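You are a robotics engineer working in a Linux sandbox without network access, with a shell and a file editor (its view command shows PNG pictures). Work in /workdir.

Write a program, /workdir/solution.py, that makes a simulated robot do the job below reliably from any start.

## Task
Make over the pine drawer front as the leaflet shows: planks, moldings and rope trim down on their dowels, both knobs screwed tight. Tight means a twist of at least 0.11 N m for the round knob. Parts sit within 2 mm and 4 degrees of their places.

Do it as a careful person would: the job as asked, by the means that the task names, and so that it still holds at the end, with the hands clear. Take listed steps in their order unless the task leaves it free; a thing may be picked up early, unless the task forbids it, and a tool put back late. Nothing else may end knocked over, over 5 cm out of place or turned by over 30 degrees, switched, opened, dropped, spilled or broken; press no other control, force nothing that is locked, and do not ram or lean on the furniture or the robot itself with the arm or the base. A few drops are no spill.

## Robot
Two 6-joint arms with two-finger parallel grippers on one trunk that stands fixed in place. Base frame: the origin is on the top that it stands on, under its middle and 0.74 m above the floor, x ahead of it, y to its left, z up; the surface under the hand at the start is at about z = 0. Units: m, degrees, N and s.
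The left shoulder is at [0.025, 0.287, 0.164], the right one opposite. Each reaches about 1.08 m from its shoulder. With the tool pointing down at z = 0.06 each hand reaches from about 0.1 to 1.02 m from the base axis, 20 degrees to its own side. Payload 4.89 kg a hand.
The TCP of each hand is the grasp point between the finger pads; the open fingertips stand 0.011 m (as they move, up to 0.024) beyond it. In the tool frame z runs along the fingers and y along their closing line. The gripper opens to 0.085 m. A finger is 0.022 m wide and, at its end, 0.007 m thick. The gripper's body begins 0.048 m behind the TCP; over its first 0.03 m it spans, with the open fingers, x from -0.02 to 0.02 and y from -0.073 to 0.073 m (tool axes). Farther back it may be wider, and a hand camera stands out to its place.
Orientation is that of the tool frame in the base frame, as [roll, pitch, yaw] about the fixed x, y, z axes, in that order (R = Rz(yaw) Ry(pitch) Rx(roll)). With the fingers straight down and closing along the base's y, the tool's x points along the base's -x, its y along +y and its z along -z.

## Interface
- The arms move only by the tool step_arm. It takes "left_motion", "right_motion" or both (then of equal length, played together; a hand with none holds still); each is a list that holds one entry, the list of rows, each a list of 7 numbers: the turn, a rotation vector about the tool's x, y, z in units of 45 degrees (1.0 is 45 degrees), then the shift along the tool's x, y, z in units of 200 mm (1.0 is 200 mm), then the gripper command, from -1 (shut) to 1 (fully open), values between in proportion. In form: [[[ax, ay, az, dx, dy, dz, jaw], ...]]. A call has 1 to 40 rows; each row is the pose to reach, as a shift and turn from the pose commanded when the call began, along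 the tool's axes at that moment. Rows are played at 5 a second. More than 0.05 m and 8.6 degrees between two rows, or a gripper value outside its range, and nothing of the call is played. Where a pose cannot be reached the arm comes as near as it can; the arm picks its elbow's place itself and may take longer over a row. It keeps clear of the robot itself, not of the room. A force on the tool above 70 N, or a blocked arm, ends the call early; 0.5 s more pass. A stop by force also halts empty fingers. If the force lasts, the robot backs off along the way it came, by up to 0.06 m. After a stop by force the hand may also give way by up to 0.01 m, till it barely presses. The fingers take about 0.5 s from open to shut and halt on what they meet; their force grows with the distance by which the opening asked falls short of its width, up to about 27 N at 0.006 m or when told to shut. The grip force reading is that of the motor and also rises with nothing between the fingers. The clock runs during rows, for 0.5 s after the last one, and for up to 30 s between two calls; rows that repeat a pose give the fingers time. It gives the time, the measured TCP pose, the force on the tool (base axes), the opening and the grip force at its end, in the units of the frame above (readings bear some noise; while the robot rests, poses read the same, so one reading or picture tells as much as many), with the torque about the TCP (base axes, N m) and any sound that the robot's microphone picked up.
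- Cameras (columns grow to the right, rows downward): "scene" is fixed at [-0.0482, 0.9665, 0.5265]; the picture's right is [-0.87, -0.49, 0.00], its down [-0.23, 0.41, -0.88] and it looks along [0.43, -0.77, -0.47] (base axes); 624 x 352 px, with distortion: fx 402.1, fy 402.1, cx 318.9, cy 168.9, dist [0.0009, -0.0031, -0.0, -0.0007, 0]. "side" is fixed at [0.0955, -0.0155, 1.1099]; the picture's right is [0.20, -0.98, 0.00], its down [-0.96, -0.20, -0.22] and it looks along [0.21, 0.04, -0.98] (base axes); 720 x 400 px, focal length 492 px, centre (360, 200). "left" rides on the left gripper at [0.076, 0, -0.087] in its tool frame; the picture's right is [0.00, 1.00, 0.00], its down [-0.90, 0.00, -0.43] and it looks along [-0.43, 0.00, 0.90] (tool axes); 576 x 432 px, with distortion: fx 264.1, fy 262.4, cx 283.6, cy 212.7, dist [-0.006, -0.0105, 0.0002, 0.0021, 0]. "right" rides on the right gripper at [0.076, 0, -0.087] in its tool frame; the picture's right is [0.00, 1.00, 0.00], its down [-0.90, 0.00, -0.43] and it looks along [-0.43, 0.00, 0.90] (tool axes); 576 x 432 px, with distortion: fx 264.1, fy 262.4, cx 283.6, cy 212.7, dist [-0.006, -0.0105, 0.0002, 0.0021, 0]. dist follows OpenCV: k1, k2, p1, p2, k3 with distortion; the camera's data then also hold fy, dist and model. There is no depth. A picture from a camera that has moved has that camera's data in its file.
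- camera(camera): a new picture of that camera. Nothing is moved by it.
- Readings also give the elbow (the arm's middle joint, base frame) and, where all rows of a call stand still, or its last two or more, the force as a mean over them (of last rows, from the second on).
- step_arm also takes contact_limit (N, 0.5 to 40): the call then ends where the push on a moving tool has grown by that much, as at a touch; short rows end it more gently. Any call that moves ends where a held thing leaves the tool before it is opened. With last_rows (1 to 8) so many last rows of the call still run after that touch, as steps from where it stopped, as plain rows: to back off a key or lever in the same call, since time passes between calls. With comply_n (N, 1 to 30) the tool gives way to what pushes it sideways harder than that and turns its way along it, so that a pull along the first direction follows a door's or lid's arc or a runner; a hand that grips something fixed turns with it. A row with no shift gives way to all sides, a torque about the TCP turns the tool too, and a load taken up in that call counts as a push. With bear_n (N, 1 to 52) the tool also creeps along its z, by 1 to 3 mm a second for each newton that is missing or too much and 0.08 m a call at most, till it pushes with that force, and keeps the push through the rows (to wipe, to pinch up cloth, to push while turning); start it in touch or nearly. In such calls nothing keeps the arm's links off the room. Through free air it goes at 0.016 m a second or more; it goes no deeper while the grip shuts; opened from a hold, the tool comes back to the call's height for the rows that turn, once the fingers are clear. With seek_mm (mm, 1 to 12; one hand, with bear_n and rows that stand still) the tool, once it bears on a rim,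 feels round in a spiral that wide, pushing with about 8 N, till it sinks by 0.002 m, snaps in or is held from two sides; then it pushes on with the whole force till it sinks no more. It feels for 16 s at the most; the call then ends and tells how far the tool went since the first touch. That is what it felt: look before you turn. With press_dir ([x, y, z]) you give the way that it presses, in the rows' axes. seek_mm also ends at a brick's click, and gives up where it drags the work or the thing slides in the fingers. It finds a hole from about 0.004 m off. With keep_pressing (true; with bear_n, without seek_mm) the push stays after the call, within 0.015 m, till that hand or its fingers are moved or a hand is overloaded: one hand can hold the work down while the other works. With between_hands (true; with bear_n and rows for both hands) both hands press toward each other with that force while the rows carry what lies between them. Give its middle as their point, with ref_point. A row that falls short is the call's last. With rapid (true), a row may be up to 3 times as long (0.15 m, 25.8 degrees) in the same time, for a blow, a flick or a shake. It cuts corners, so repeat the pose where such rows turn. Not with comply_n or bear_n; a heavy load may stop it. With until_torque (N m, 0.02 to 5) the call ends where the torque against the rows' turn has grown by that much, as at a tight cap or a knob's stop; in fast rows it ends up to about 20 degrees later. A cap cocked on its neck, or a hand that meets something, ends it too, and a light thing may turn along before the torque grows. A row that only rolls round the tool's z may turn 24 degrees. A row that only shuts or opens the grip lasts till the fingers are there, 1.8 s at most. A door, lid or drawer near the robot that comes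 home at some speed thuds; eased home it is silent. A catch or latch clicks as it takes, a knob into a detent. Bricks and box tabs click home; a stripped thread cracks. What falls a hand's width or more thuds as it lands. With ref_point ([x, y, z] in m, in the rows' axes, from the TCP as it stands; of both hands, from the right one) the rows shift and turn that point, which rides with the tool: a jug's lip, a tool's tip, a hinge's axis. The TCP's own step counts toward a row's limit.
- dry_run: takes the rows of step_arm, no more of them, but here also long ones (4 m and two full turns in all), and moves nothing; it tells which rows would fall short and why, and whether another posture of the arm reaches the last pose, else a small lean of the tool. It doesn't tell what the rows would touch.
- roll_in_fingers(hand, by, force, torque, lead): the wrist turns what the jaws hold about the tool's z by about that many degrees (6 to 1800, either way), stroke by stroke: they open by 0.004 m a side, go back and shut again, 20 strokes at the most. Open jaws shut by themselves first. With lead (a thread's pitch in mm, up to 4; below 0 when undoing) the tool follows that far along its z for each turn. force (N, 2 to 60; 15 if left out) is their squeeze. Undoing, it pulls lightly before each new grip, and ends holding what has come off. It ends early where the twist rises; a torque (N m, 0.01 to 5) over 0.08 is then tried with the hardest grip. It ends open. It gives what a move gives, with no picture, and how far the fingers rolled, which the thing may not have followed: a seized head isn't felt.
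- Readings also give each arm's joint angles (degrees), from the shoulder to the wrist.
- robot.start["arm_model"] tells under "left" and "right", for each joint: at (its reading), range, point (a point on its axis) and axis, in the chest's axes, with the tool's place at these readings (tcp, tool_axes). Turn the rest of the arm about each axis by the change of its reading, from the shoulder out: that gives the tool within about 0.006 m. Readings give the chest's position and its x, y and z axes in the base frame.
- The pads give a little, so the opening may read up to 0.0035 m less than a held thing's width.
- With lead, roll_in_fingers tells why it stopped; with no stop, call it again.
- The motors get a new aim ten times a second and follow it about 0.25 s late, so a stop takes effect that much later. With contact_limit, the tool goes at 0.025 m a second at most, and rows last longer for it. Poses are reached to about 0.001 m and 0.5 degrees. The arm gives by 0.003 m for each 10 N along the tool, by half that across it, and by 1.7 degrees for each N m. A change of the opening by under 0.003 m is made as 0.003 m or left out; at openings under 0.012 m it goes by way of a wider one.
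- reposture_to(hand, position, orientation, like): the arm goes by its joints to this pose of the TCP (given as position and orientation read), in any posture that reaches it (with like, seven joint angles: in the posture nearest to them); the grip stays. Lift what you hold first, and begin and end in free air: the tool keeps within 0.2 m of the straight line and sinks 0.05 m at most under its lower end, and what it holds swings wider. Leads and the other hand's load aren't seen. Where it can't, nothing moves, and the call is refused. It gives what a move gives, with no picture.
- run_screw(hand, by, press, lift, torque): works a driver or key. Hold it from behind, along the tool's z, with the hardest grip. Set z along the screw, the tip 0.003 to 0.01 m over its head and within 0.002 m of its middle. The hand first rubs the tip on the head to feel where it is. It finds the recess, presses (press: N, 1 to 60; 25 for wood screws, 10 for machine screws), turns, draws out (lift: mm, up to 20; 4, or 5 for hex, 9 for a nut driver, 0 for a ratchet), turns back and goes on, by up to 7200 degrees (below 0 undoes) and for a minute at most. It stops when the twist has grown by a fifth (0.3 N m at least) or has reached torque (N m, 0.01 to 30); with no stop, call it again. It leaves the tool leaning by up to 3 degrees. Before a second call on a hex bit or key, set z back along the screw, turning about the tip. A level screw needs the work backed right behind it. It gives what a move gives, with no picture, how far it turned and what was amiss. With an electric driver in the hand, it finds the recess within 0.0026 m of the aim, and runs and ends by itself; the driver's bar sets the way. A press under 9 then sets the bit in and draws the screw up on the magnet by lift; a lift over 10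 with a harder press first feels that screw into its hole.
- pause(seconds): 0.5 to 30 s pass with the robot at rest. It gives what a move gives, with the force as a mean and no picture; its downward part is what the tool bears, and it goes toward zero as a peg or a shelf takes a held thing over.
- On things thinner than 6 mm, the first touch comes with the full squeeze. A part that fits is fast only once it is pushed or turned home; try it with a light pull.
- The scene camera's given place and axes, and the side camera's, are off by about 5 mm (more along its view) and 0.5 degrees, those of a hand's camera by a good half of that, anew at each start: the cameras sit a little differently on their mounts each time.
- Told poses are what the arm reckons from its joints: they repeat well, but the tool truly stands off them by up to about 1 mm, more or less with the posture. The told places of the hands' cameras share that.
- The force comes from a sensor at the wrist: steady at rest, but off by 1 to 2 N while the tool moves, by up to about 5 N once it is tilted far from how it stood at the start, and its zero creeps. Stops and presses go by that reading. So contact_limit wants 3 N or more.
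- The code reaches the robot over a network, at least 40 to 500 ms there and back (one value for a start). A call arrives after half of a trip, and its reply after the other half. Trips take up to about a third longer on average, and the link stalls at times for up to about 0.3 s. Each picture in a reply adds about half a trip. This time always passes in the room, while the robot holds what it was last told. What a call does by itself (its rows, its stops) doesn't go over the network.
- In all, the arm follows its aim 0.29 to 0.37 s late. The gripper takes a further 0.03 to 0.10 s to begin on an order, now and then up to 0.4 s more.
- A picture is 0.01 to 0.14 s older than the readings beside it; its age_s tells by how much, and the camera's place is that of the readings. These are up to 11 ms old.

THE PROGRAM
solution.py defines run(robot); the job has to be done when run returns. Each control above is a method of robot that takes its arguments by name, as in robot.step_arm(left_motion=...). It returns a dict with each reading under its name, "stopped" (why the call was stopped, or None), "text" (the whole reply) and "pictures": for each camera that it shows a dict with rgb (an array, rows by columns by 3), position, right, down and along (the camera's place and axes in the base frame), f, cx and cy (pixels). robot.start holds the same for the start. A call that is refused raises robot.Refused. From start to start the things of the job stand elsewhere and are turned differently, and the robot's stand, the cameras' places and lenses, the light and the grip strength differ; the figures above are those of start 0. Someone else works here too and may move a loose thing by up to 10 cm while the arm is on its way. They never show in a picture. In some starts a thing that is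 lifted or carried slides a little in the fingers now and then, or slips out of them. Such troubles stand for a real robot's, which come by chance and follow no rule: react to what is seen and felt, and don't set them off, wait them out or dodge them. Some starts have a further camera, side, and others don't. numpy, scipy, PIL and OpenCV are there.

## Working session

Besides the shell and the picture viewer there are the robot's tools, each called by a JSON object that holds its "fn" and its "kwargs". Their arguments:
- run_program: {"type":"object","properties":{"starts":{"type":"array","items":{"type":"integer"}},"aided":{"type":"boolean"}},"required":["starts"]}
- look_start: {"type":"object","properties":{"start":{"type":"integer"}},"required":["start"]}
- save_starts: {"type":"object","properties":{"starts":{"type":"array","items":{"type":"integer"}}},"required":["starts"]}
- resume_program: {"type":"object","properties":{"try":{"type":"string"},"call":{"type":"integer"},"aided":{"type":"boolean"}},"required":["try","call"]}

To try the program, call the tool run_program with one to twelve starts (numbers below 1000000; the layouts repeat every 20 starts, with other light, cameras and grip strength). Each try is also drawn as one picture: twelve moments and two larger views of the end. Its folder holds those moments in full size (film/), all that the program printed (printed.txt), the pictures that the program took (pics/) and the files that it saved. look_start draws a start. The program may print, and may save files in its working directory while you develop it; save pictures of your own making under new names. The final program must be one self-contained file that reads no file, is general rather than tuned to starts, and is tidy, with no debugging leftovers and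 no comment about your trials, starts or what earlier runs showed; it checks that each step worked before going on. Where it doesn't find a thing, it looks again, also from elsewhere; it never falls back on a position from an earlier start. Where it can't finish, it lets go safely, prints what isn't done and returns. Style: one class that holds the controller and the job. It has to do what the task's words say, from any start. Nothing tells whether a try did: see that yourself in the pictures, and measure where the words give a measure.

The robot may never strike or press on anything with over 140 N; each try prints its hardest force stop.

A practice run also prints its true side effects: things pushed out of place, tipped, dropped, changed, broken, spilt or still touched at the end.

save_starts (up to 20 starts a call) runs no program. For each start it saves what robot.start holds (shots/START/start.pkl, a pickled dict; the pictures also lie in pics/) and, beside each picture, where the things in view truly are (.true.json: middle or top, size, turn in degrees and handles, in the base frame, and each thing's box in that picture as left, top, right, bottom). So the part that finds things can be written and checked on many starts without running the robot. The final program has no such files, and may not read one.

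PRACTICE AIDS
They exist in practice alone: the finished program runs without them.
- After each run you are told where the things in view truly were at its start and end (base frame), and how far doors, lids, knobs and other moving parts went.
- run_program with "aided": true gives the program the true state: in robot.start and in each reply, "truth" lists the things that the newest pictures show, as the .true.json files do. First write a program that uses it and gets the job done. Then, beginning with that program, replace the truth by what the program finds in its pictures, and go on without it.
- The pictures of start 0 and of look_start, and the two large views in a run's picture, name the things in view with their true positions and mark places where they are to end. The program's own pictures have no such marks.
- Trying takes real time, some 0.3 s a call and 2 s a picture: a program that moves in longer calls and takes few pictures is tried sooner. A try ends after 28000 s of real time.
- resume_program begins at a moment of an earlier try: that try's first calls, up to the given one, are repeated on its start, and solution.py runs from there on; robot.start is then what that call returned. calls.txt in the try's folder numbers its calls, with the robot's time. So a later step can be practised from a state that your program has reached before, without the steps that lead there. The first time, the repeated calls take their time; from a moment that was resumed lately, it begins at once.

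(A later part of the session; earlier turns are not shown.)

{"fn": "run_program", "kwargs": {"starts": [0], "aided": true}}

```text
start 0: the program ran to its end; ended at 52 s after 42 calls; force stops 0; side effects: none; picture: runs/002_start0/film.png
truly, at the start (base frame, m): pine drawer front middle [0.298, 0.073, 0.028], turned -89.0 degrees; long molding middle [0.429, 0.076, 0.018], turned -89.0 degrees; long molding middle [0.483, 0.077, 0.018], turned 91.0 degrees; short molding middle [0.298, -0.147, 0.018], turned -179.0 degrees; short molding middle [0.3, -0.203, 0.018], turned 1.0 degrees; drilled plank middle [0.345, 0.369, 0.015], turned 1.0 degrees; dark plank middle [0.346, 0.302, 0.015], turned 1.0 degrees; dark plank middle [0.356, 0.532, 0.014], turned 13.0 degrees; rope trim middle [0.371, -0.271, 0.017], turned 1.0 degrees; round knob middle [0.433, -0.144, 0.026], turned -89.0 degrees; round knob middle [0.435, -0.206, 0.026], turned -89.0 degrees; drawer front leaflet middle [0.678, 0.114, 0.133], turned -89.0 degrees; drawer front work board middle [0.363, 0.074, 0.005], turned -89.0 degrees
truly, at the end (base frame, m): pine drawer front middle [0.298, 0.073, 0.028], turned -89.0 degrees; long molding middle [0.429, 0.076, 0.018], turned -89.0 degrees; long molding middle [0.483, 0.077, 0.018], turned 91.0 degrees; short molding middle [0.298, -0.147, 0.018], turned -179.0 degrees; short molding middle [0.3, -0.203, 0.018], turned 1.0 degrees; drilled plank middle [0.345, 0.369, 0.015], turned 1.0 degrees; dark plank middle [0.346, 0.302, 0.015], turned 1.0 degrees; dark plank middle [0.356, 0.532, 0.014], turned 13.0 degrees; rope trim middle [0.371, -0.271, 0.017], turned 1.0 degrees; round knob middle [0.433, -0.144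, 0.026], turned -89.0 degrees; round knob middle [0.435, -0.206, 0.026], turned -89.0 degrees; drawer front work board middle [0.363, 0.074, 0.005], turned -89.0 degrees; drawer front leaflet middle [0.678, 0.114, 0.133], turned -89.0 degrees
[ 0.6211 -0.0007  0.1336] err mm [ 1.2 -0.7  0.3] deg [-0.19 -0.4   0.33] F [0.0, 0.9, 0.5] open 0.0852 None []
left t 10.4 at [6.601e-01 2.000e-04 2.342e-01] err mm [0.2 0.2 0.9] deg [-0.09  0.2  -0.13] F [0.4, 0.7, -0.3] open 0.0852 None []
left t 12.4 at [0.6601 0.1144 0.2335] err mm [0.2 0.4 0.2] deg [-0.09  0.1  -0.13] F [1.0, -0.1, 0.6] open 0.0852 None []
left t 14.4 at [0.6592 0.22   0.2334] err mm [-0.7  0.   0.1] deg [ 0.09 -0.3   0.33] F [1.0, -0.4, 0.6] open 0.0852 None []
left t 16.3 at [0.6192 0.1796 0.1341] err mm [-0.7 -0.4  0.8] deg [-0.09  0.   -0.13] F [0.3, 0.8, 0.5] open 0.0852 None []
left t 19.1 at [0.3506 0.1501 0.2006] err mm [0.6 0.1 0.6] deg [ 0.2  0.1 -0. ] F [1.2, 0.5, 0.0] open 0.0852 None []
left t 20.9 at [0.3607 0.0728 0.1679] err mm [-0.3 -0.2 -0.9] deg [ 0.09  0.1  -0.14] F [0.0, -0.1, -0.2] open 0.0852 None []
left t 22.9 at [0.3508 0.1596 0.089 ] err mm [-0.3 -0.4  0.2] deg [-0.09  0.    0.04] F [0.2, -0.3, 0.4] open 0.0852 None []
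left t 25.1 at [3.515e-01 2.000e-04 8.890e-02] err mm [0.4 0.2 0.1] deg [ 0.09  0.   -0.04] F [0.4, -0.9, 0.8] open 0.0852 None []
left t 27.2 at [3.227e-01 1.000e-04 9.660e-02] err mm [-0.   0.1  0.2] deg [-0.3 -0.1  0.1] F [0.6, -0.1, -0.6] open 0.0852 None []
left t 29.4 at [0.3222 0.16   0.0965] err mm [-0.5  0.   0.1] deg [ 0.1  0.1 -0. ] F [0.8, -0.5, 0.1] open 0.0852 None []
left t 31.5 at [0.4633 0.2001 0.0862] err mm [ 0.6  0.1 -0.2] deg [ 0.1  0.2 -0. ] F [-0.4, 0.4, -0.1] open 0.0852 None []
left t 35.3 at [0.4595 0.1974 0.0863] err mm [-0.5  0.1 -0.1] deg [ 0.1 -0.  -0.1] F [0.0, 0.0, 0.1] open 0.0852 None []
left t 39.0 at [0.3497 0.3496 0.1997] err mm [-0.3 -0.4 -0.3] deg [ 0.  -0.2  0.2] F [0.1, -1.0, -0.6] open 0.0852 None []
left t 40.9 at [0.4114 0.3803 0.2384] err mm [ 0.4  0.3 -0.4] deg [-0.09 -0.1   0.14] F [0.0, -1.2, 0.0] open 0.0852 None []
right t 43.3 at [ 0.4108 -0.2007  0.2385] err mm [-0.2 -0.7 -0.3] deg [-0.18  0.1   0.19] F [-0.4, 0.1, 1.1] open 0.0852 None []
right t 45.4 at [ 0.4527 -0.1794  0.087 ] err mm [-0.   0.6  0.6] deg [ 0.1 -0.  -0.2] F [0.0, -0.5, 0.6] open 0.0852 None []
right t 47.6 at [ 0.4247 -0.1803  0.0813] err mm [ 0.3 -0.3 -0. ] deg [ 0.09  0.2  -0.06] F [0.2, -0.5, -1.2] open 0.0852 None []
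right t 49.7 at [ 0.2726 -0.1998  0.0854] err mm [-0.1  0.2 -1. ] deg [-0.  -0.5 -0. ] F [0.1, 0.0, -0.1] open 0.0852 None []
right t 51.9 at [ 0.3506 -0.1999  0.0785] err mm [ 0.1  0.1 -0.5] deg [-0.18  0.1   0.08] F [-0.6, 0.8, 1.6] open 0.0852 None []
```

```bash
cd /workdir; ls runs/002_start0 runs/002_start0/pics; head -c 5000 runs/002_start0/printed.txt; cat runs/002_start0/calls.txt | head
```

```text
runs/002_start0:
calls.txt
film
film.png
pics
printed.txt
shots.pkl
solution.py

runs/002_start0/pics:
000_left.json
000_left.png
000_right.json
000_right.png
000_scene.json
000_scene.png
000_side.json
000_side.png
005_left.json
005_left.png
007_left.json
007_left.png
009_left.json
009_left.png
012_left.json
012_left.png
014_left.json
014_left.png
016_left.json
016_left.png
020_left.json
020_left.png
022_left.json
022_left.png
025_left.json
025_left.png
027_left.json
027_left.png
029_left.json
029_left.png
032_left.json
032_left.png
034_left.json
034_left.png
038_left.json
038_left.png
040_right.json
040_right.png
043_right.json
043_right.png
045_right.json
045_right.png
047_right.json
047_right.png
050_right.json
050_right.png
[{'name': 'pine drawer front', 'centre': [0.298, 0.073, 0.028], 'size': [0.34, 0.166, 0.038], 'yaw': -89.0, 'tilt': 0, 'foot_top_z': [0.009, 0.047]}, {'name': 'long molding', 'centre': [0.429, 0.076, 0.018], 'size': [0.339, 0.022, 0.017], 'yaw': -89.0, 'tilt': 0, 'foot_top_z': [0.009, 0.026]}, {'name': 'long molding', 'centre': [0.483, 0.077, 0.018], 'size': [0.339, 0.022, 0.017], 'yaw': 91.0, 'tilt': 0, 'foot_top_z': [0.009, 0.026]}, {'name': 'short molding', 'centre': [0.298, -0.147, 0.018], 'size': [0.149, 0.022, 0.017], 'yaw': -179.0, 'tilt': 0, 'foot_top_z': [0.009, 0.026]}, {'name': 'short molding', 'centre': [0.3, -0.203, 0.018], 'size':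 [0.149, 0.022, 0.017], 'yaw': 1.0, 'tilt': 0, 'foot_top_z': [0.009, 0.026]}, {'name': 'drilled plank', 'centre': [0.345, 0.369, 0.015], 'size': [0.295, 0.034, 0.012], 'yaw': 1.0, 'tilt': 0, 'foot_top_z': [0.009, 0.021]}, {'name': 'dark plank', 'centre': [0.346, 0.302, 0.015], 'size': [0.295, 0.034, 0.012], 'yaw': 1.0, 'tilt': 0, 'foot_top_z': [0.009, 0.021]}, {'name': 'dark plank', 'centre': [0.356, 0.532, 0.014], 'size': [0.295, 0.034, 0.012], 'yaw': 13.0, 'tilt': 9, 'foot_top_z': [0.0, 0.027]}, {'name': 'rope trim', 'centre': [0.371, -0.271, 0.017], 'size': [0.34, 0.014, 0.016], 'yaw': 1.0, 'tilt': 0, 'foot_top_z': [0.009, 0.025]}, {'name': 'round knob', 'centre': [0.433, -0.144, 0.026], 'size': [0.036, 0.036, 0.035], 'yaw': -89.0, 'tilt': 0, 'foot_top_z': [0.009, 0.044]}, {'name': 'round knob', 'centre': [0.435, -0.206, 0.026], 'size': [0.036, 0.036, 0.035], 'yaw': -89.0, 'tilt': 0, 'foot_top_z': [0.009, 0.044]}, {'name': 'drawer front leaflet', 'centre': [0.678, 0.114, 0.133], 'size': [0.42, 0.193, 0.265], 'yaw': -89.0, 'tilt': 0, 'foot_top_z': [0.0, 0.265]}, {'name': 'drawer front work board', 'centre': [0.363, 0.074, 0.005], 'size': [0.9, 0.35, 0.009], 'yaw': -89.0, 'tilt': 0, 'foot_top_z': [0.0, 0.009]}]
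right t 2.0 at [ 0.3499 -0.3499  0.2999] err mm [-0.1  0.1 -0.1] deg [-0.  -0.1 -0. ] F [0.1, 0.5, -0.4] open 0.0852 None []
left t 4.1 at [0.3502 0.15   0.3006] err mm [0.2 0.  0.6] deg [ 0.  -0.1  0.1] F [0.8, -0.2, 0.0] open 0.0852 None []
left t 6.1 at [0.5335 0.1141 0.273 ] err mm [-0.6  0.1 -1. ] deg [ 0.18  0.3  -0.42] F [0.2, 0.5, 0.7] open 0.0852 None []
{'stopped': None, 'text': 'taken', 'taken': '', 'truth': [{'name': 'pine drawer front', 'centre': [0.298, 0.073, 0.028], 'size': [0.34, 0.166, 0.038], 'yaw': -89.0, 'tilt': 0, 'foot_top_z': [0.009, 0.047]}, {'name': 'long molding', 'centre': [0.429, 0.076, 0.018], 'size': [0.339, 0.022, 0.017], 'yaw': -89.0, 'tilt': 0, 'foot_top_z': [0.009, 0.026]}, {'name': 'long molding', 'centre': [0.483, 0.077, 0.018], 'size': [0.339, 0.022, 0.017], 'yaw': 91.0, 'tilt': 0, 'foot_top_z': [0.009, 0.026]}, {'name': 'short molding', 'centre': [0.298, -0.147, 0.018], 'size': [0.149, 0.022, 0.017], 'yaw': -179.0, 'tilt': 0, 'foot_top_z': [0.009, 0.026]}, {'name': 'short molding', 'centre': [0.3, -0.203, 0.018], 'size': [0.149, 0.022, 0.017], 'yaw': 1.0, 'tilt': 0, 'foot_top_z': [0.009, 0.026]}, {'name': 'drilled plank', 'centre': [0.345, 0.369, 0.015], 'size': [0.295, 0.034, 0.012], 'yaw': 1.0, 'tilt': 0, 'foot_top_z': [0.009, 0.021]}, {'name': 'dark plank', 'centre': [0.346, 0.302, 0.015], 'size': [0.295, 0.034, 0.012], 'yaw': 1.0, 'tilt': 0, 'foot_top_z': [0.009, 0.021]}, {'name': 'dark plank', 'centre': [0.356, 0.532, 0.014], 'size': [0.295, 0.034, 0.012], 'yaw': 13.0, 'tilt': 9, 'foot_top_z': [0.0, 0.027]}, {'name': 'rope trim', 'centre': [0.371, -0.271, 0.017], 'size': [0.34, 0.014, 0.016], 'yaw': 1.0, 'tilt': 0, 'foot_top_z': [0.009, 0.025]}, {'name': 'round knob', 'centre': [0.433, -0.144, 0.026], 'size': [0.036, 0.036, 0.035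], 'yaw': -89.0, 'tilt': 0, 'foot_top_z': [0.009, 0.044]}, {'name': 'round knob', 'centre': [0.435, -0.206, 0.026], 'size': [0.036, 0.036, 0.035], 'yaw': -89.0, 'tilt': 0, 'foot_top_z': [0.009, 0.044]}, {'name': 'drawer front leaflet', 'centre': [0.678, 0.114, 0.133], 'size': [0.42, 0.193, 0.265], 'yaw': -89.0, 'tilt': 0, 'foot_top_z': [0.0, 0.265]}, {'name': 'drawer front work board', 'centre': [0.363, 0.074, 0.005], 'size': [0.9, 0.35, 0.009], 'yaw': -89.0, 'tilt': 0, 'foot_top_z': [0.0, 0.009]}]}
left t 8.5 at [ 0.6211 -0.0007  0.1336] err mm [ 1.2 -0.7  0.3] deg [-0.19 -0.4   0.33] F [0.0, 0.9, 0.5] open 0.0852 None []
left t 10.4 at [6.601e-01 2.000e-04 2.342e-01] err mm [0.2 0.2 0.9] deg [-0.09  0.2  -0.13] F [0.4, 0.7, -0.3] open 0.0852 None []
left t 12.4 at [0.6601 0.1144 0.2335] err mm [0.2 0.4 0.2] deg [-0.09  0.1  -0.13] F [1.0, -0.1, 0.6] open 0.0852 None []
left t 14.4 at [0.6592 0.22   0.2334] err mm [-0.7  0.   0.1] deg [ 0.09 -0.3   0.33] F [1.0, -0.4, 0.6] open 0.0852 None []
left t 16.3 at [0.6192 0.1796 0.1341] err mm [-0.7 -0.4  0.8] deg [-0.09  0.   -0.13] F [0.3, 0.8, 0.5] open 0.0852 None []
left t 19.1 at [0.3506 0.1501 0.2006] err mm [0.6 0.1 0.6] deg [ 0.2  0.1 -0. ] F [1.2, 0.5, 0.0] open 0.0852 None []
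left t 20.9 at [0.3607 0.0728 0.1679] err mm [-0.3 -0.2 -0.9] 1 2.0 s step_arm
2 4.1 s step_arm
3 6.1 s step_arm
4 6.3 s camera
5 8.5 s step_arm
6 8.7 s camera
7 10.4 s step_arm
8 10.6 s camera
9 12.4 s step_arm
10 12.6 s camera
```

```bash
cd /workdir; cat > dev/mont.py <<'E'
import cv2,sys,numpy as np
# mont.py out cols scale rot files...
out,cols,sc,rot=sys.argv[1],int(sys.argv[2]),float(sys.argv[3]),int(sys.argv[4])
ims=[]
for f in sys.argv[5:]:
    a=cv2.imread(f)
    if rot: a=cv2.rotate(a,cv2.ROTATE_180)
    a=cv2.resize(a,None,fx=sc,fy=sc,interpolation=cv2.INTER_CUBIC if sc>1 else cv2.INTER_AREA)
    cv2.putText(a,f.split('/')[-1][:-4],(4,14),0,0.45,(0,255,255),1)
    ims.append(a)
H=max(i.shape[0] for i in ims);W=max(i.shape[1] for i in ims)
ims=[np.pad(i,((0,H-i.shape[0]),(0,W-i.shape[1]),(0,0))) for i in ims]
while len(ims)%cols: ims.append(ims[0]*0)
cv2.imwrite(out,np.vstack([np.hstack(ims[i:i+cols]) for i in range(0,len(ims),cols)]))
E
P=runs/002_start0/pics; python3 dev/mont.py pics/m1.png 2 1.4 1 $P/005_left.png $P/007_left.png $P/009_left.png $P/012_left.png;  python3 dev/mont.py pics/m2.png 2 1.4 1 $P/020_left.png $P/022_left.png $P/025_left.png $P/027_left.png
```

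```text
(no output)
```

View /workdir/pics/m1.png

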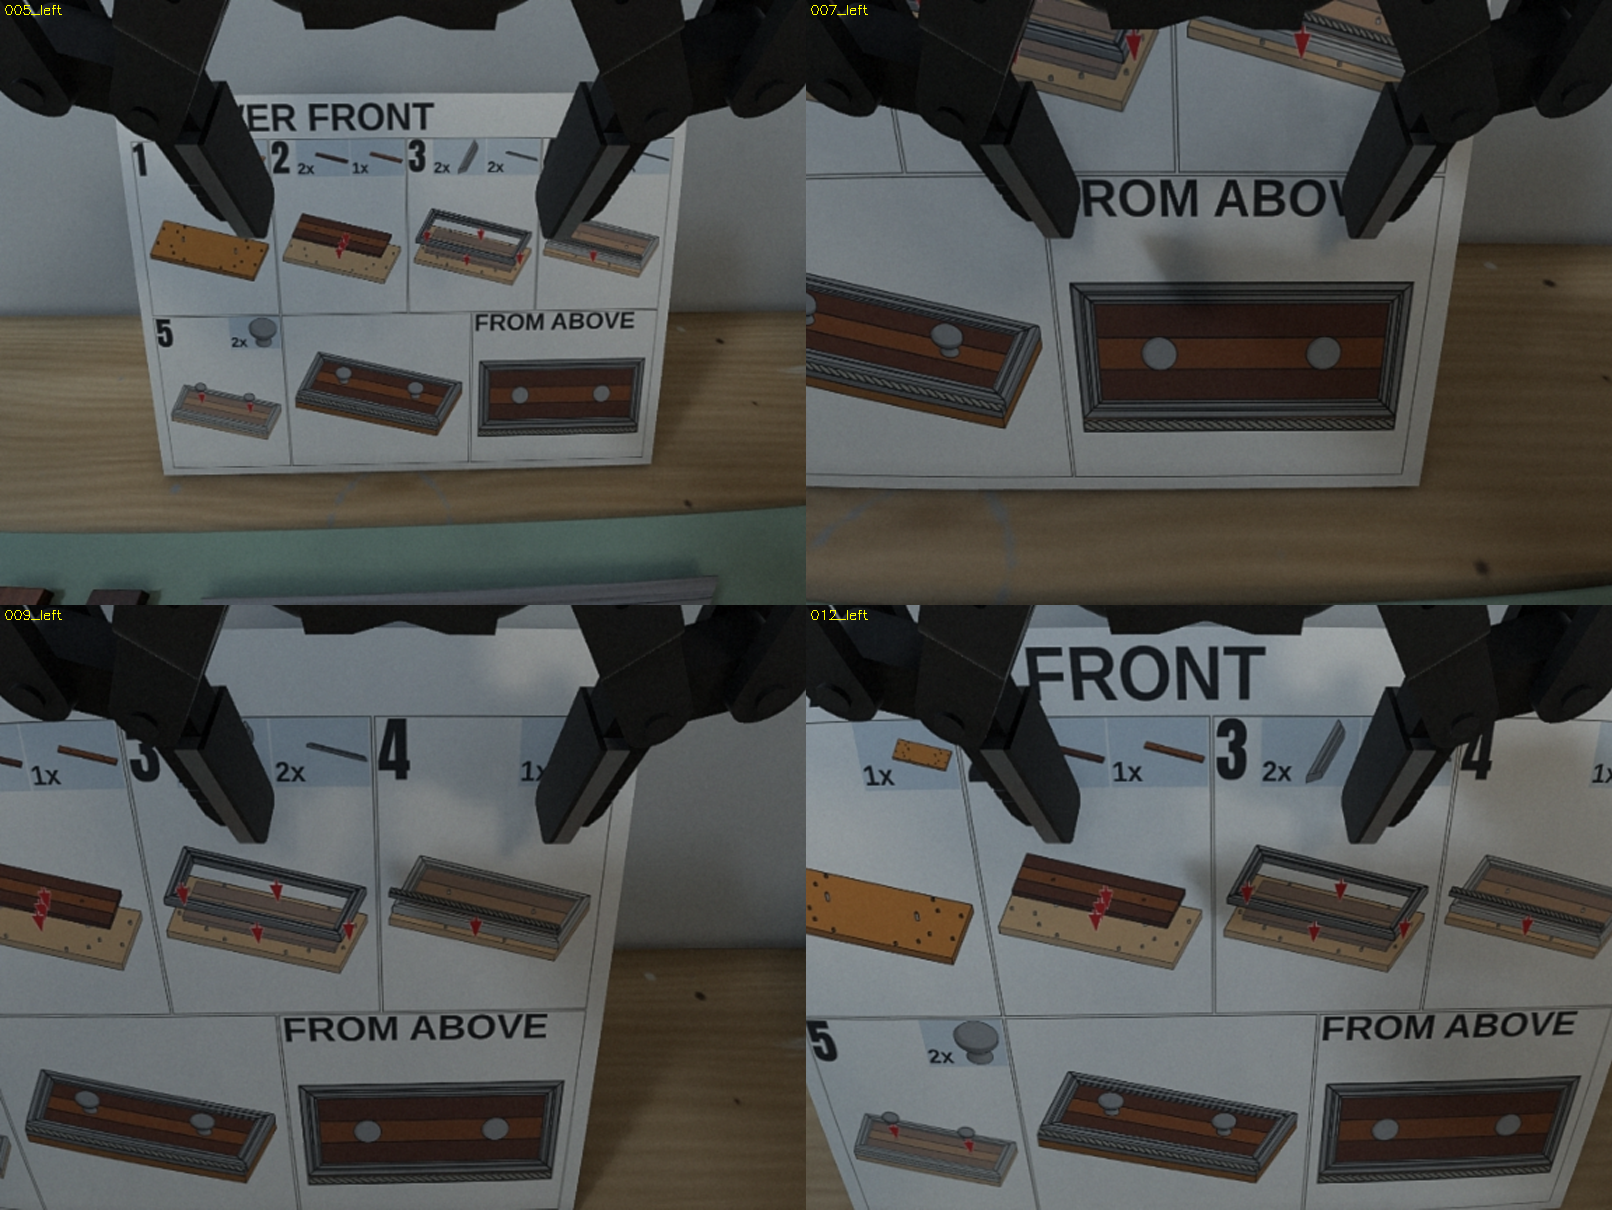

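View /workdir/pics/m2.png

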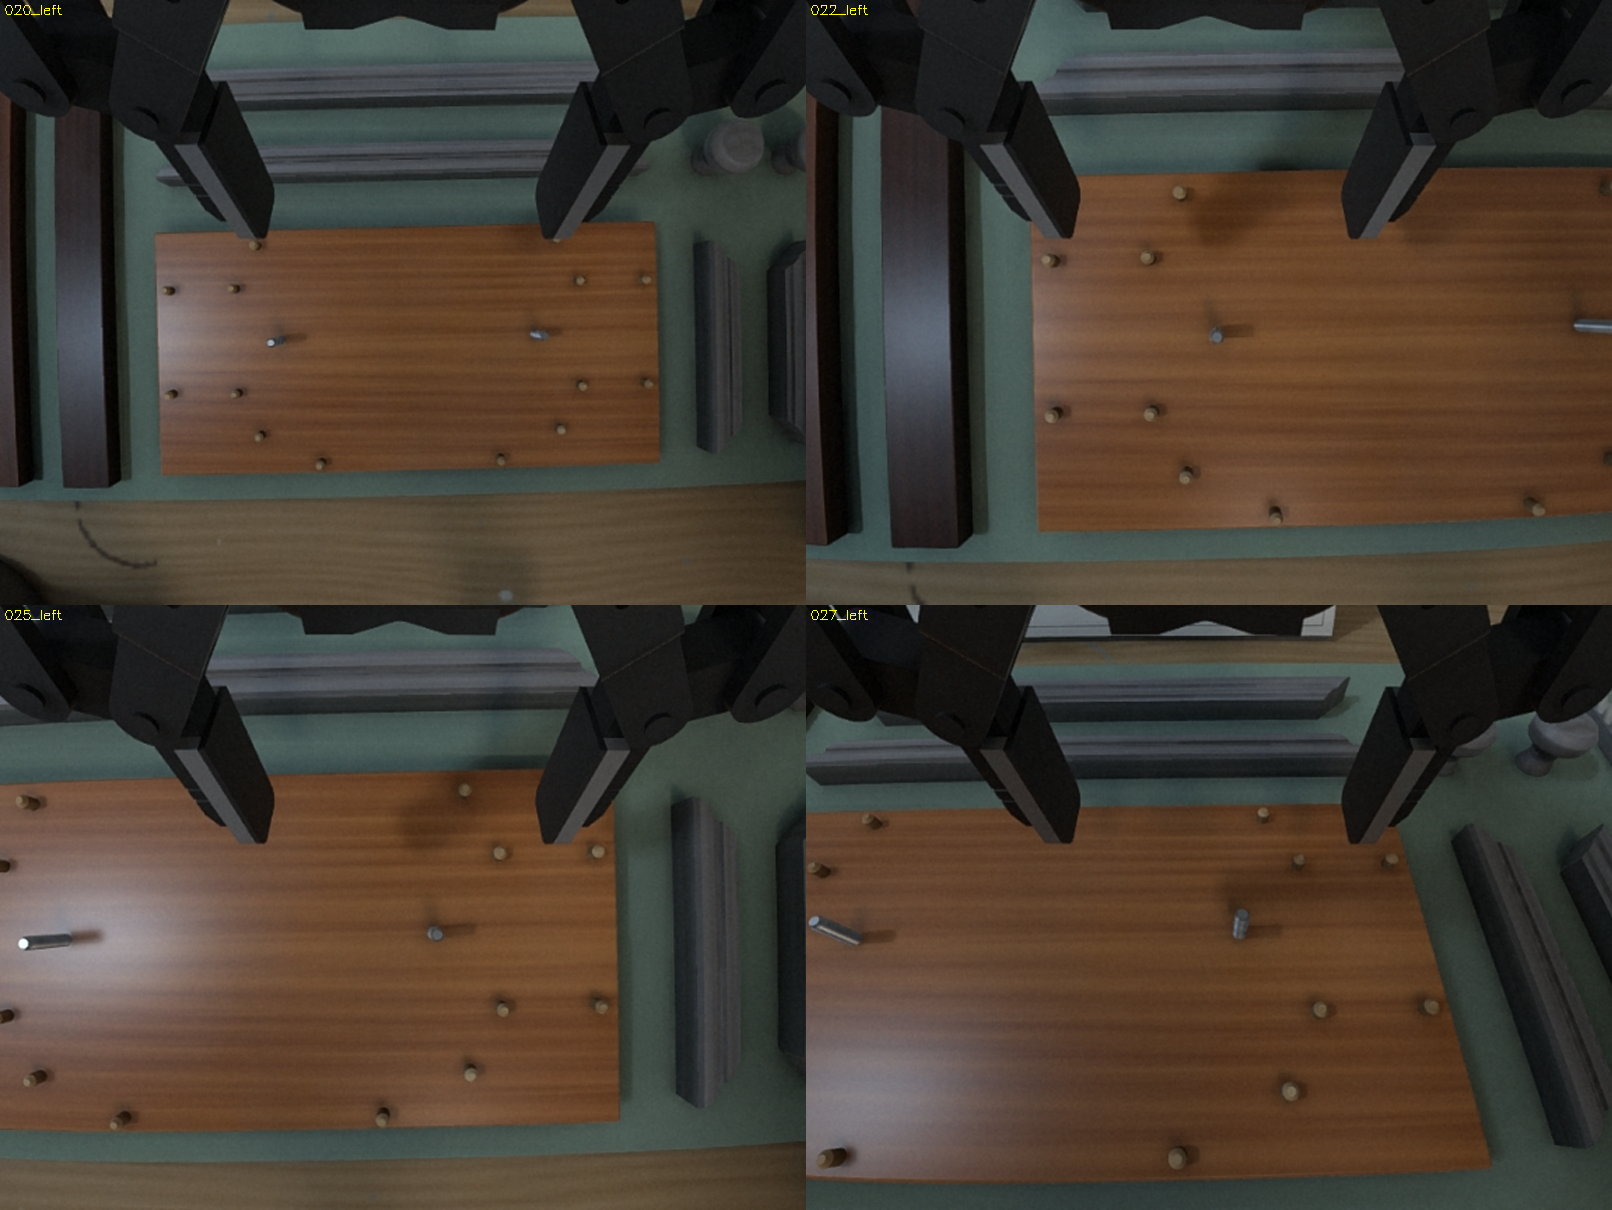

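```bash
cd /workdir; P=runs/002_start0/pics; python3 dev/mont.py pics/m1.png 2 1.4 1 $P/032_left.png $P/034_left.png $P/038_left.png $P/040_right.png;  python3 dev/mont.py pics/m2.png 2 1.4 1 $P/043_right.png $P/045_right.png $P/047_right.png $P/050_right.png
```

```text
(no output)
```

View /workdir/pics/m1.png

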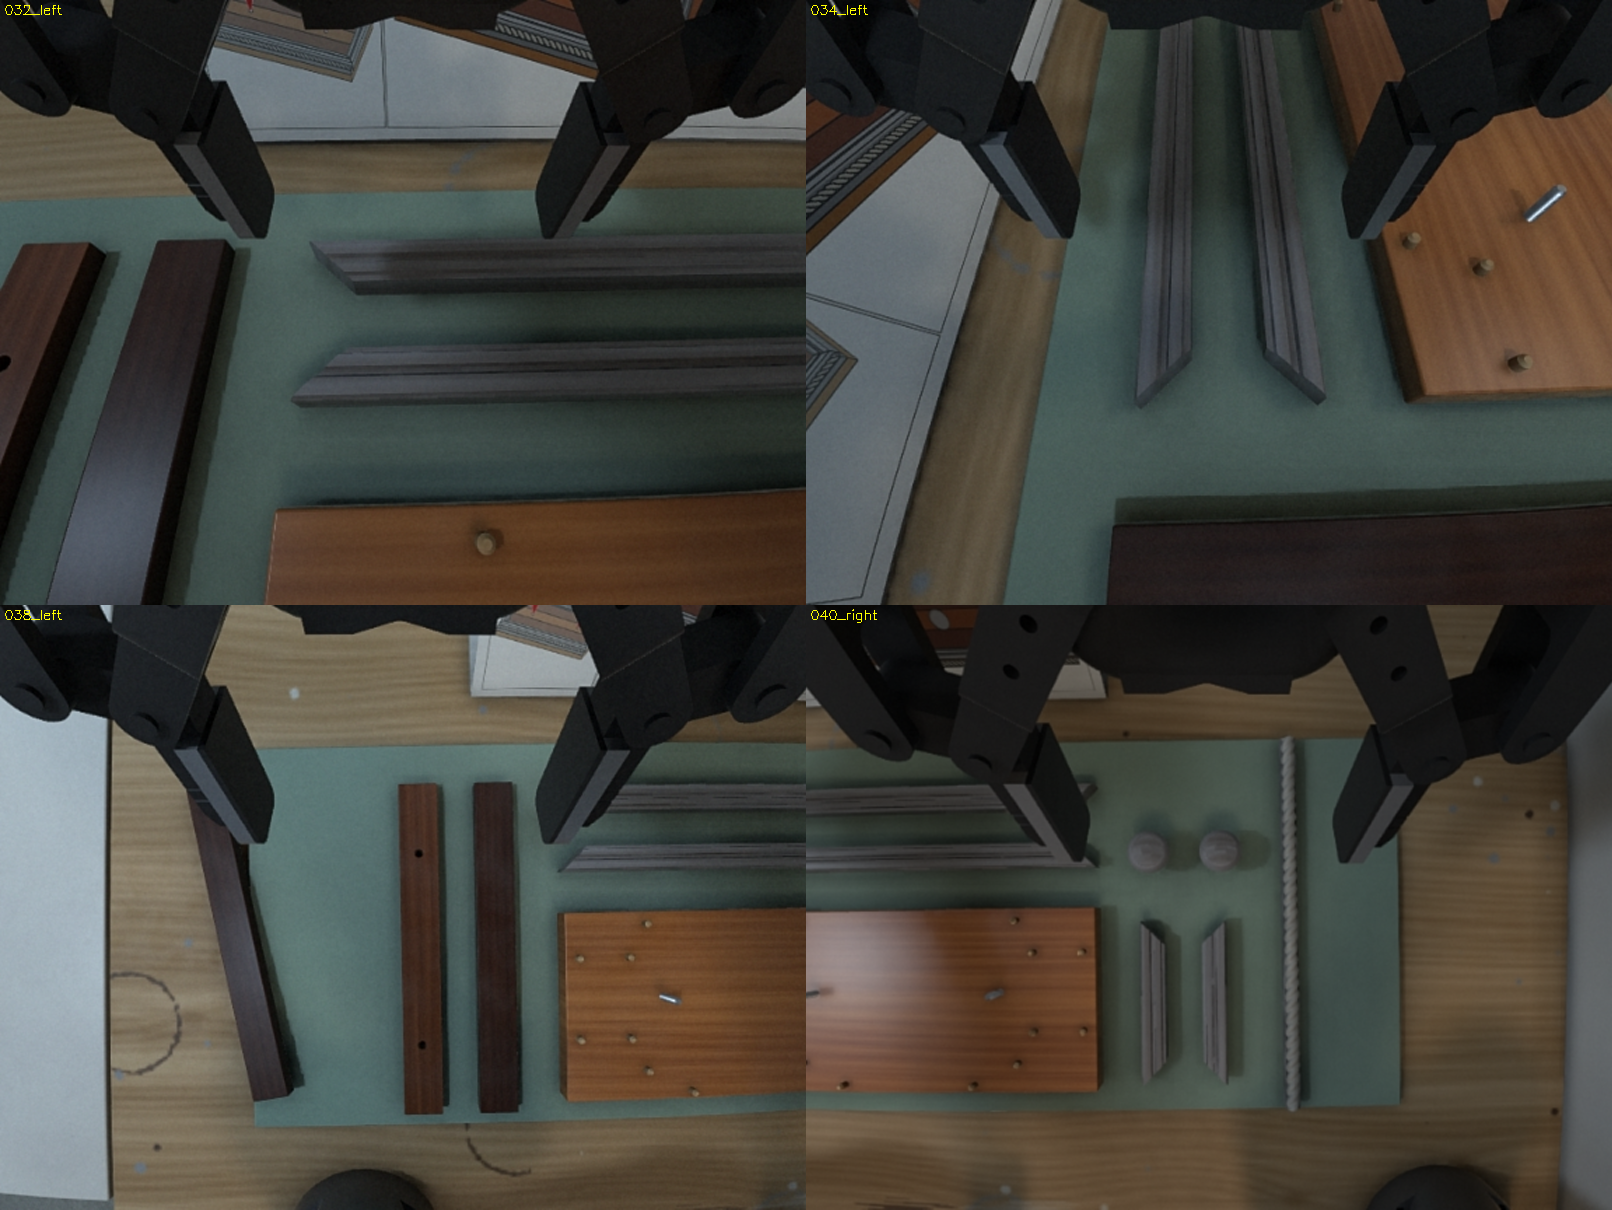

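View /workdir/pics/m2.png

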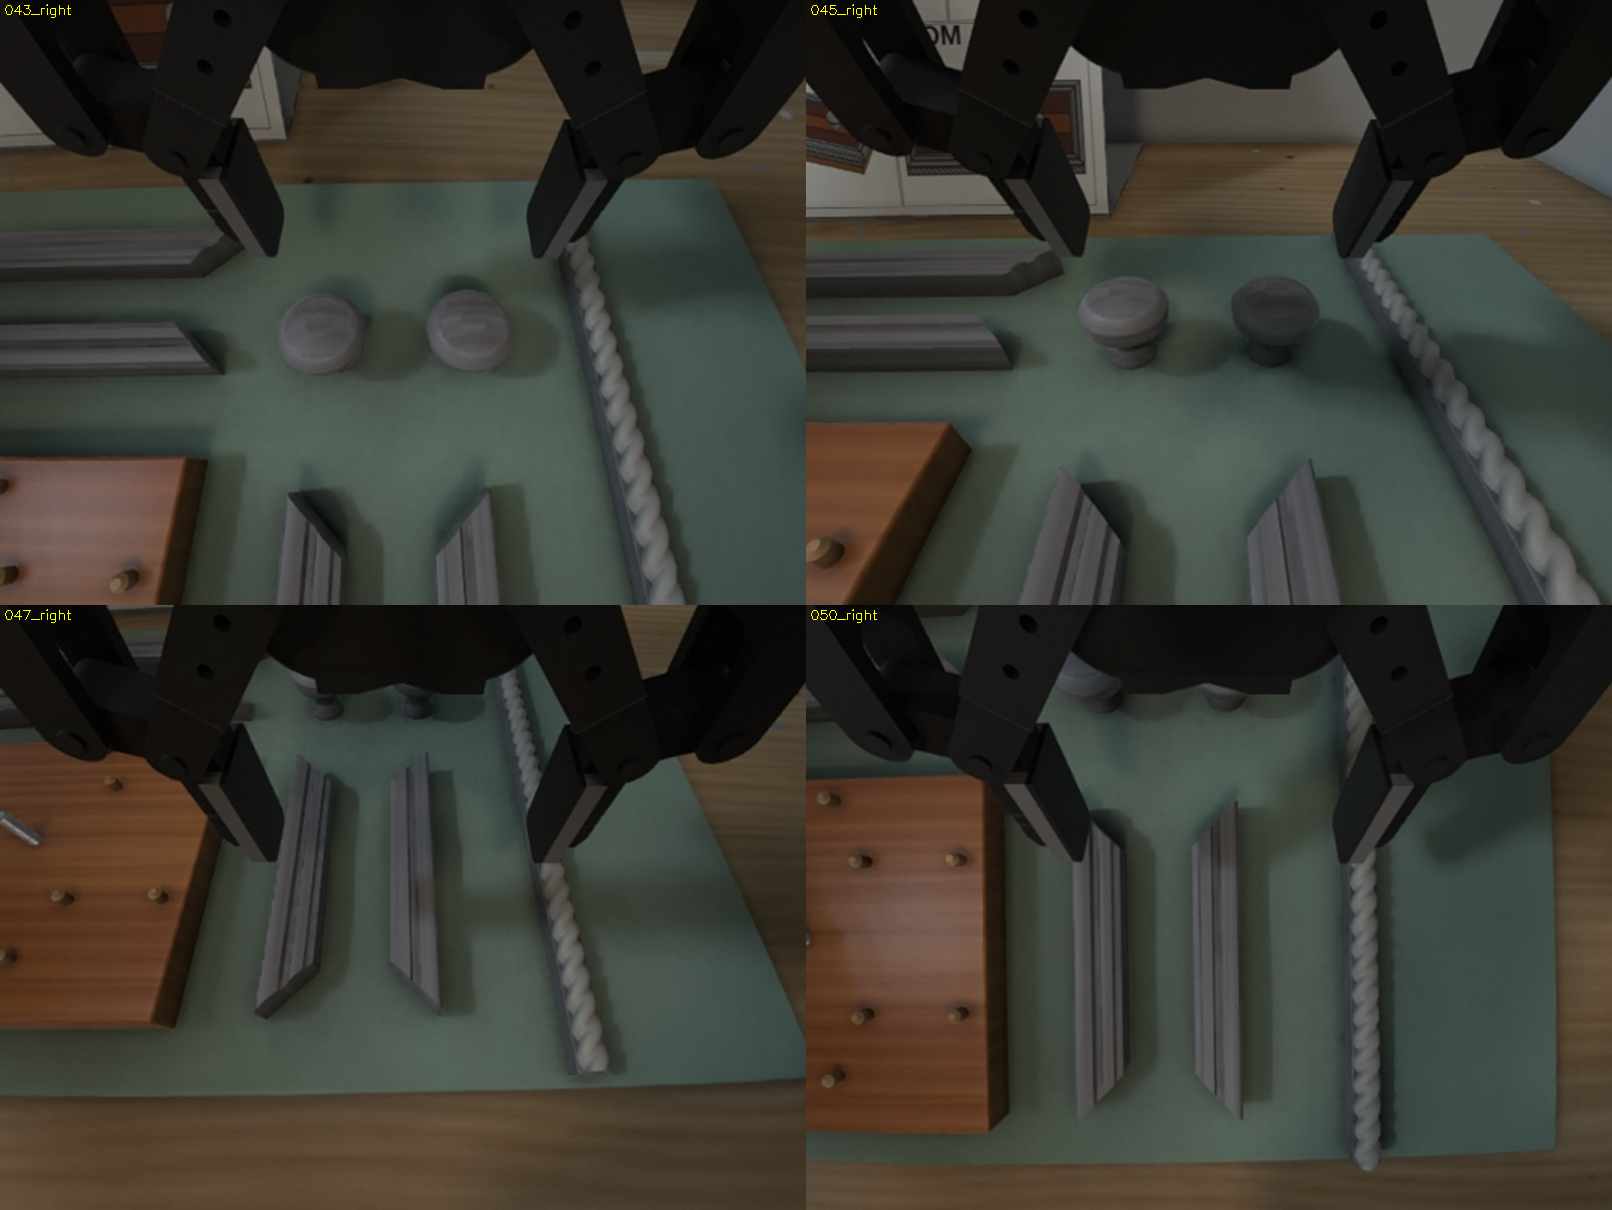

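```bash
cd /workdir; cat > dev/t1.py <<'E'
import pickle,numpy as np
from scipy.spatial.transform import Rotation as Rot
np.set_printoptions(precision=4,suppress=True,linewidth=200)
for s in range(20):
    st=pickle.load(open(f'shots/{s}/start.pkl','rb'))
    for h in('left','right'):
        p=np.array(st[h+'_position']);R=Rot.from_euler('xyz',st[h+'_orientation'],degrees=True).as_matrix()
        c=st['pictures'][h]; C=np.c_[c['right'],c['down'],c['along']]
        M=R.T@C
        print(s,h,R.T@(c['position']-p),M[:,2],M[:,0],c['f'],c['fy'],c['cx'],c['cy'],c['dist'])
E
python3 dev/t1.py | head -24; python3 dev/mont.py pics/m1.png 5 0.55 1 shots/{0,1,2,3,4,5,6,7,8,9}/pics/000_left.png shots/{0,1,2,3,4,5,6,7,8,9}/pics/000_right.png
```

```text
0 left [ 0.0773  0.0001 -0.0867] [-0.4309 -0.003   0.9024] [-0.0018  1.      0.0023] 264.1 262.4 283.6 212.7 [-0.006  -0.0105  0.0002  0.0021  0.    ]
0 right [ 0.0766 -0.     -0.0869] [-0.4305 -0.0015  0.9026] [0.0001 1.     0.0017] 264.1 262.4 283.6 212.7 [-0.006  -0.0105  0.0002  0.0021  0.    ]
1 left [ 0.0769  0.0009 -0.0869] [-0.4306  0.0002  0.9026] [-0.0019  1.     -0.0012] 264.1 262.4 283.6 212.7 [-0.006  -0.0105  0.0002  0.0021  0.    ]
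1 right [ 0.0765  0.0006 -0.0869] [-0.4306  0.0008  0.9026] [-0.0013  1.     -0.0015] 264.1 262.4 283.6 212.7 [-0.006  -0.0105  0.0002  0.0021  0.    ]
2 left [ 0.0766  0.0011 -0.0868] [-0.4301 -0.0009  0.9028] [0.002  1.     0.0019] 264.1 262.4 283.6 212.7 [-0.006  -0.0105  0.0002  0.0021  0.    ]
2 right [ 0.0769  0.0007 -0.087 ] [-0.4303 -0.0006  0.9027] [0.0008 1.     0.0011] 264.1 262.4 283.6 212.7 [-0.006  -0.0105  0.0002  0.0021  0.    ]
3 left [ 0.0774  0.0004 -0.087 ] [-0.4303 -0.001   0.9026] [-0.0008  1.      0.0007] 264.1 262.4 283.6 212.7 [-0.006  -0.0105  0.0002  0.0021  0.    ]
3 right [ 0.0767  0.0004 -0.0872] [-0.4298 -0.0013  0.9029] [0.0002 1.     0.0014] 264.1 262.4 283.6 212.7 [-0.006  -0.0105  0.0002  0.0021  0.    ]
4 left [ 0.0772  0.0002 -0.0868] [-0.4319  0.0011  0.902 ] [ 0.0015  1.     -0.0006] 264.1 262.4 283.6 212.7 [-0.006  -0.0105  0.0002  0.0021  0.    ]
4 right [ 0.0773  0.0001 -0.0871] [-0.4305  0.0018  0.9027] [ 0.0014  1.     -0.0013] 264.1 262.4 283.6 212.7 [-0.006  -0.0105  0.0002  0.0021  0.    ]
5 left [ 0.0769  0.0009 -0.0866] [-0.4299  0.001   0.9029] [ 0.0003  1.     -0.0009] 264.1 262.4 283.6 212.7 [-0.006  -0.0105  0.0002  0.0021  0.    ]
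5 right [ 0.0767  0.0006 -0.087 ] [-0.4291  0.0018  0.9033] [-0.0002  1.     -0.0021] 264.1 262.4 283.6 212.7 [-0.006  -0.0105  0.0002  0.0021  0.    ]
6 left [ 0.0757  0.0012 -0.0866] [-0.4308  0.0006  0.9025] [ 0.0001  1.     -0.0007] 264.1 262.4 283.6 212.7 [-0.006  -0.0105  0.0002  0.0021  0.    ]
6 right [ 0.0761  0.0003 -0.087 ] [-0.4301  0.0014  0.9028] [-0.0002  1.     -0.0017] 264.1 262.4 283.6 212.7 [-0.006  -0.0105  0.0002  0.0021  0.    ]
7 left [ 0.0761 -0.0011 -0.0866] [-0.4304  0.0009  0.9026] [-0.0011  1.     -0.0016] 264.1 262.4 283.6 212.7 [-0.006  -0.0105  0.0002  0.0021  0.    ]
7 right [ 0.0762 -0.0005 -0.0871] [-0.4305  0.0003  0.9027] [-0.0004  1.     -0.0006] 264.1 262.4 283.6 212.7 [-0.006  -0.0105  0.0002  0.0021  0.    ]
8 left [ 0.0759  0.001  -0.0864] [-0.4313 -0.0013  0.9022] [-0.0011  1.      0.0008] 264.1 262.4 283.6 212.7 [-0.006  -0.0105  0.0002  0.0021  0.    ]
8 right [ 0.0765  0.0003 -0.0871] [-0.4313 -0.0008  0.9023] [-0.0004  1.      0.0005] 264.1 262.4 283.6 212.7 [-0.006  -0.0105  0.0002  0.0021  0.    ]
9 left [ 0.0752  0.0005 -0.087 ] [-0.4304  0.0003  0.9027] [-0.0016  1.     -0.0011] 264.1 262.4 283.6 212.7 [-0.006  -0.0105  0.0002  0.0021  0.    ]
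9 right [ 0.0756  0.0001 -0.0871] [-0.4306 -0.0007  0.9025] [-0.0022  1.     -0.0004] 264.1 262.4 283.6 212.7 [-0.006  -0.0105  0.0002  0.0021  0.    ]
10 left [ 0.0768  0.001  -0.0867] [-0.4301 -0.0004  0.9028] [0.001  1.     0.0011] 264.1 262.4 283.6 212.7 [-0.006  -0.0105  0.0002  0.0021  0.    ]
10 right [ 0.0768  0.0006 -0.0871] [-0.4301 -0.0002  0.9027] [0.0008 1.     0.0007] 264.1 262.4 283.6 212.7 [-0.006  -0.0105  0.0002  0.0021  0.    ]
11 left [ 0.0777 -0.0003 -0.0867] [-0.4292  0.0008  0.9032] [ 0.0005  1.     -0.0007] 264.1 262.4 283.6 212.7 [-0.006  -0.0105  0.0002  0.0021  0.    ]
11 right [ 0.0772 -0.0007 -0.0871] [-0.4293  0.0019  0.9032] [ 0.0017  1.     -0.0012] 264.1 262.4 283.6 212.7 [-0.006  -0.0105  0.0002  0.0021  0.    ]
```

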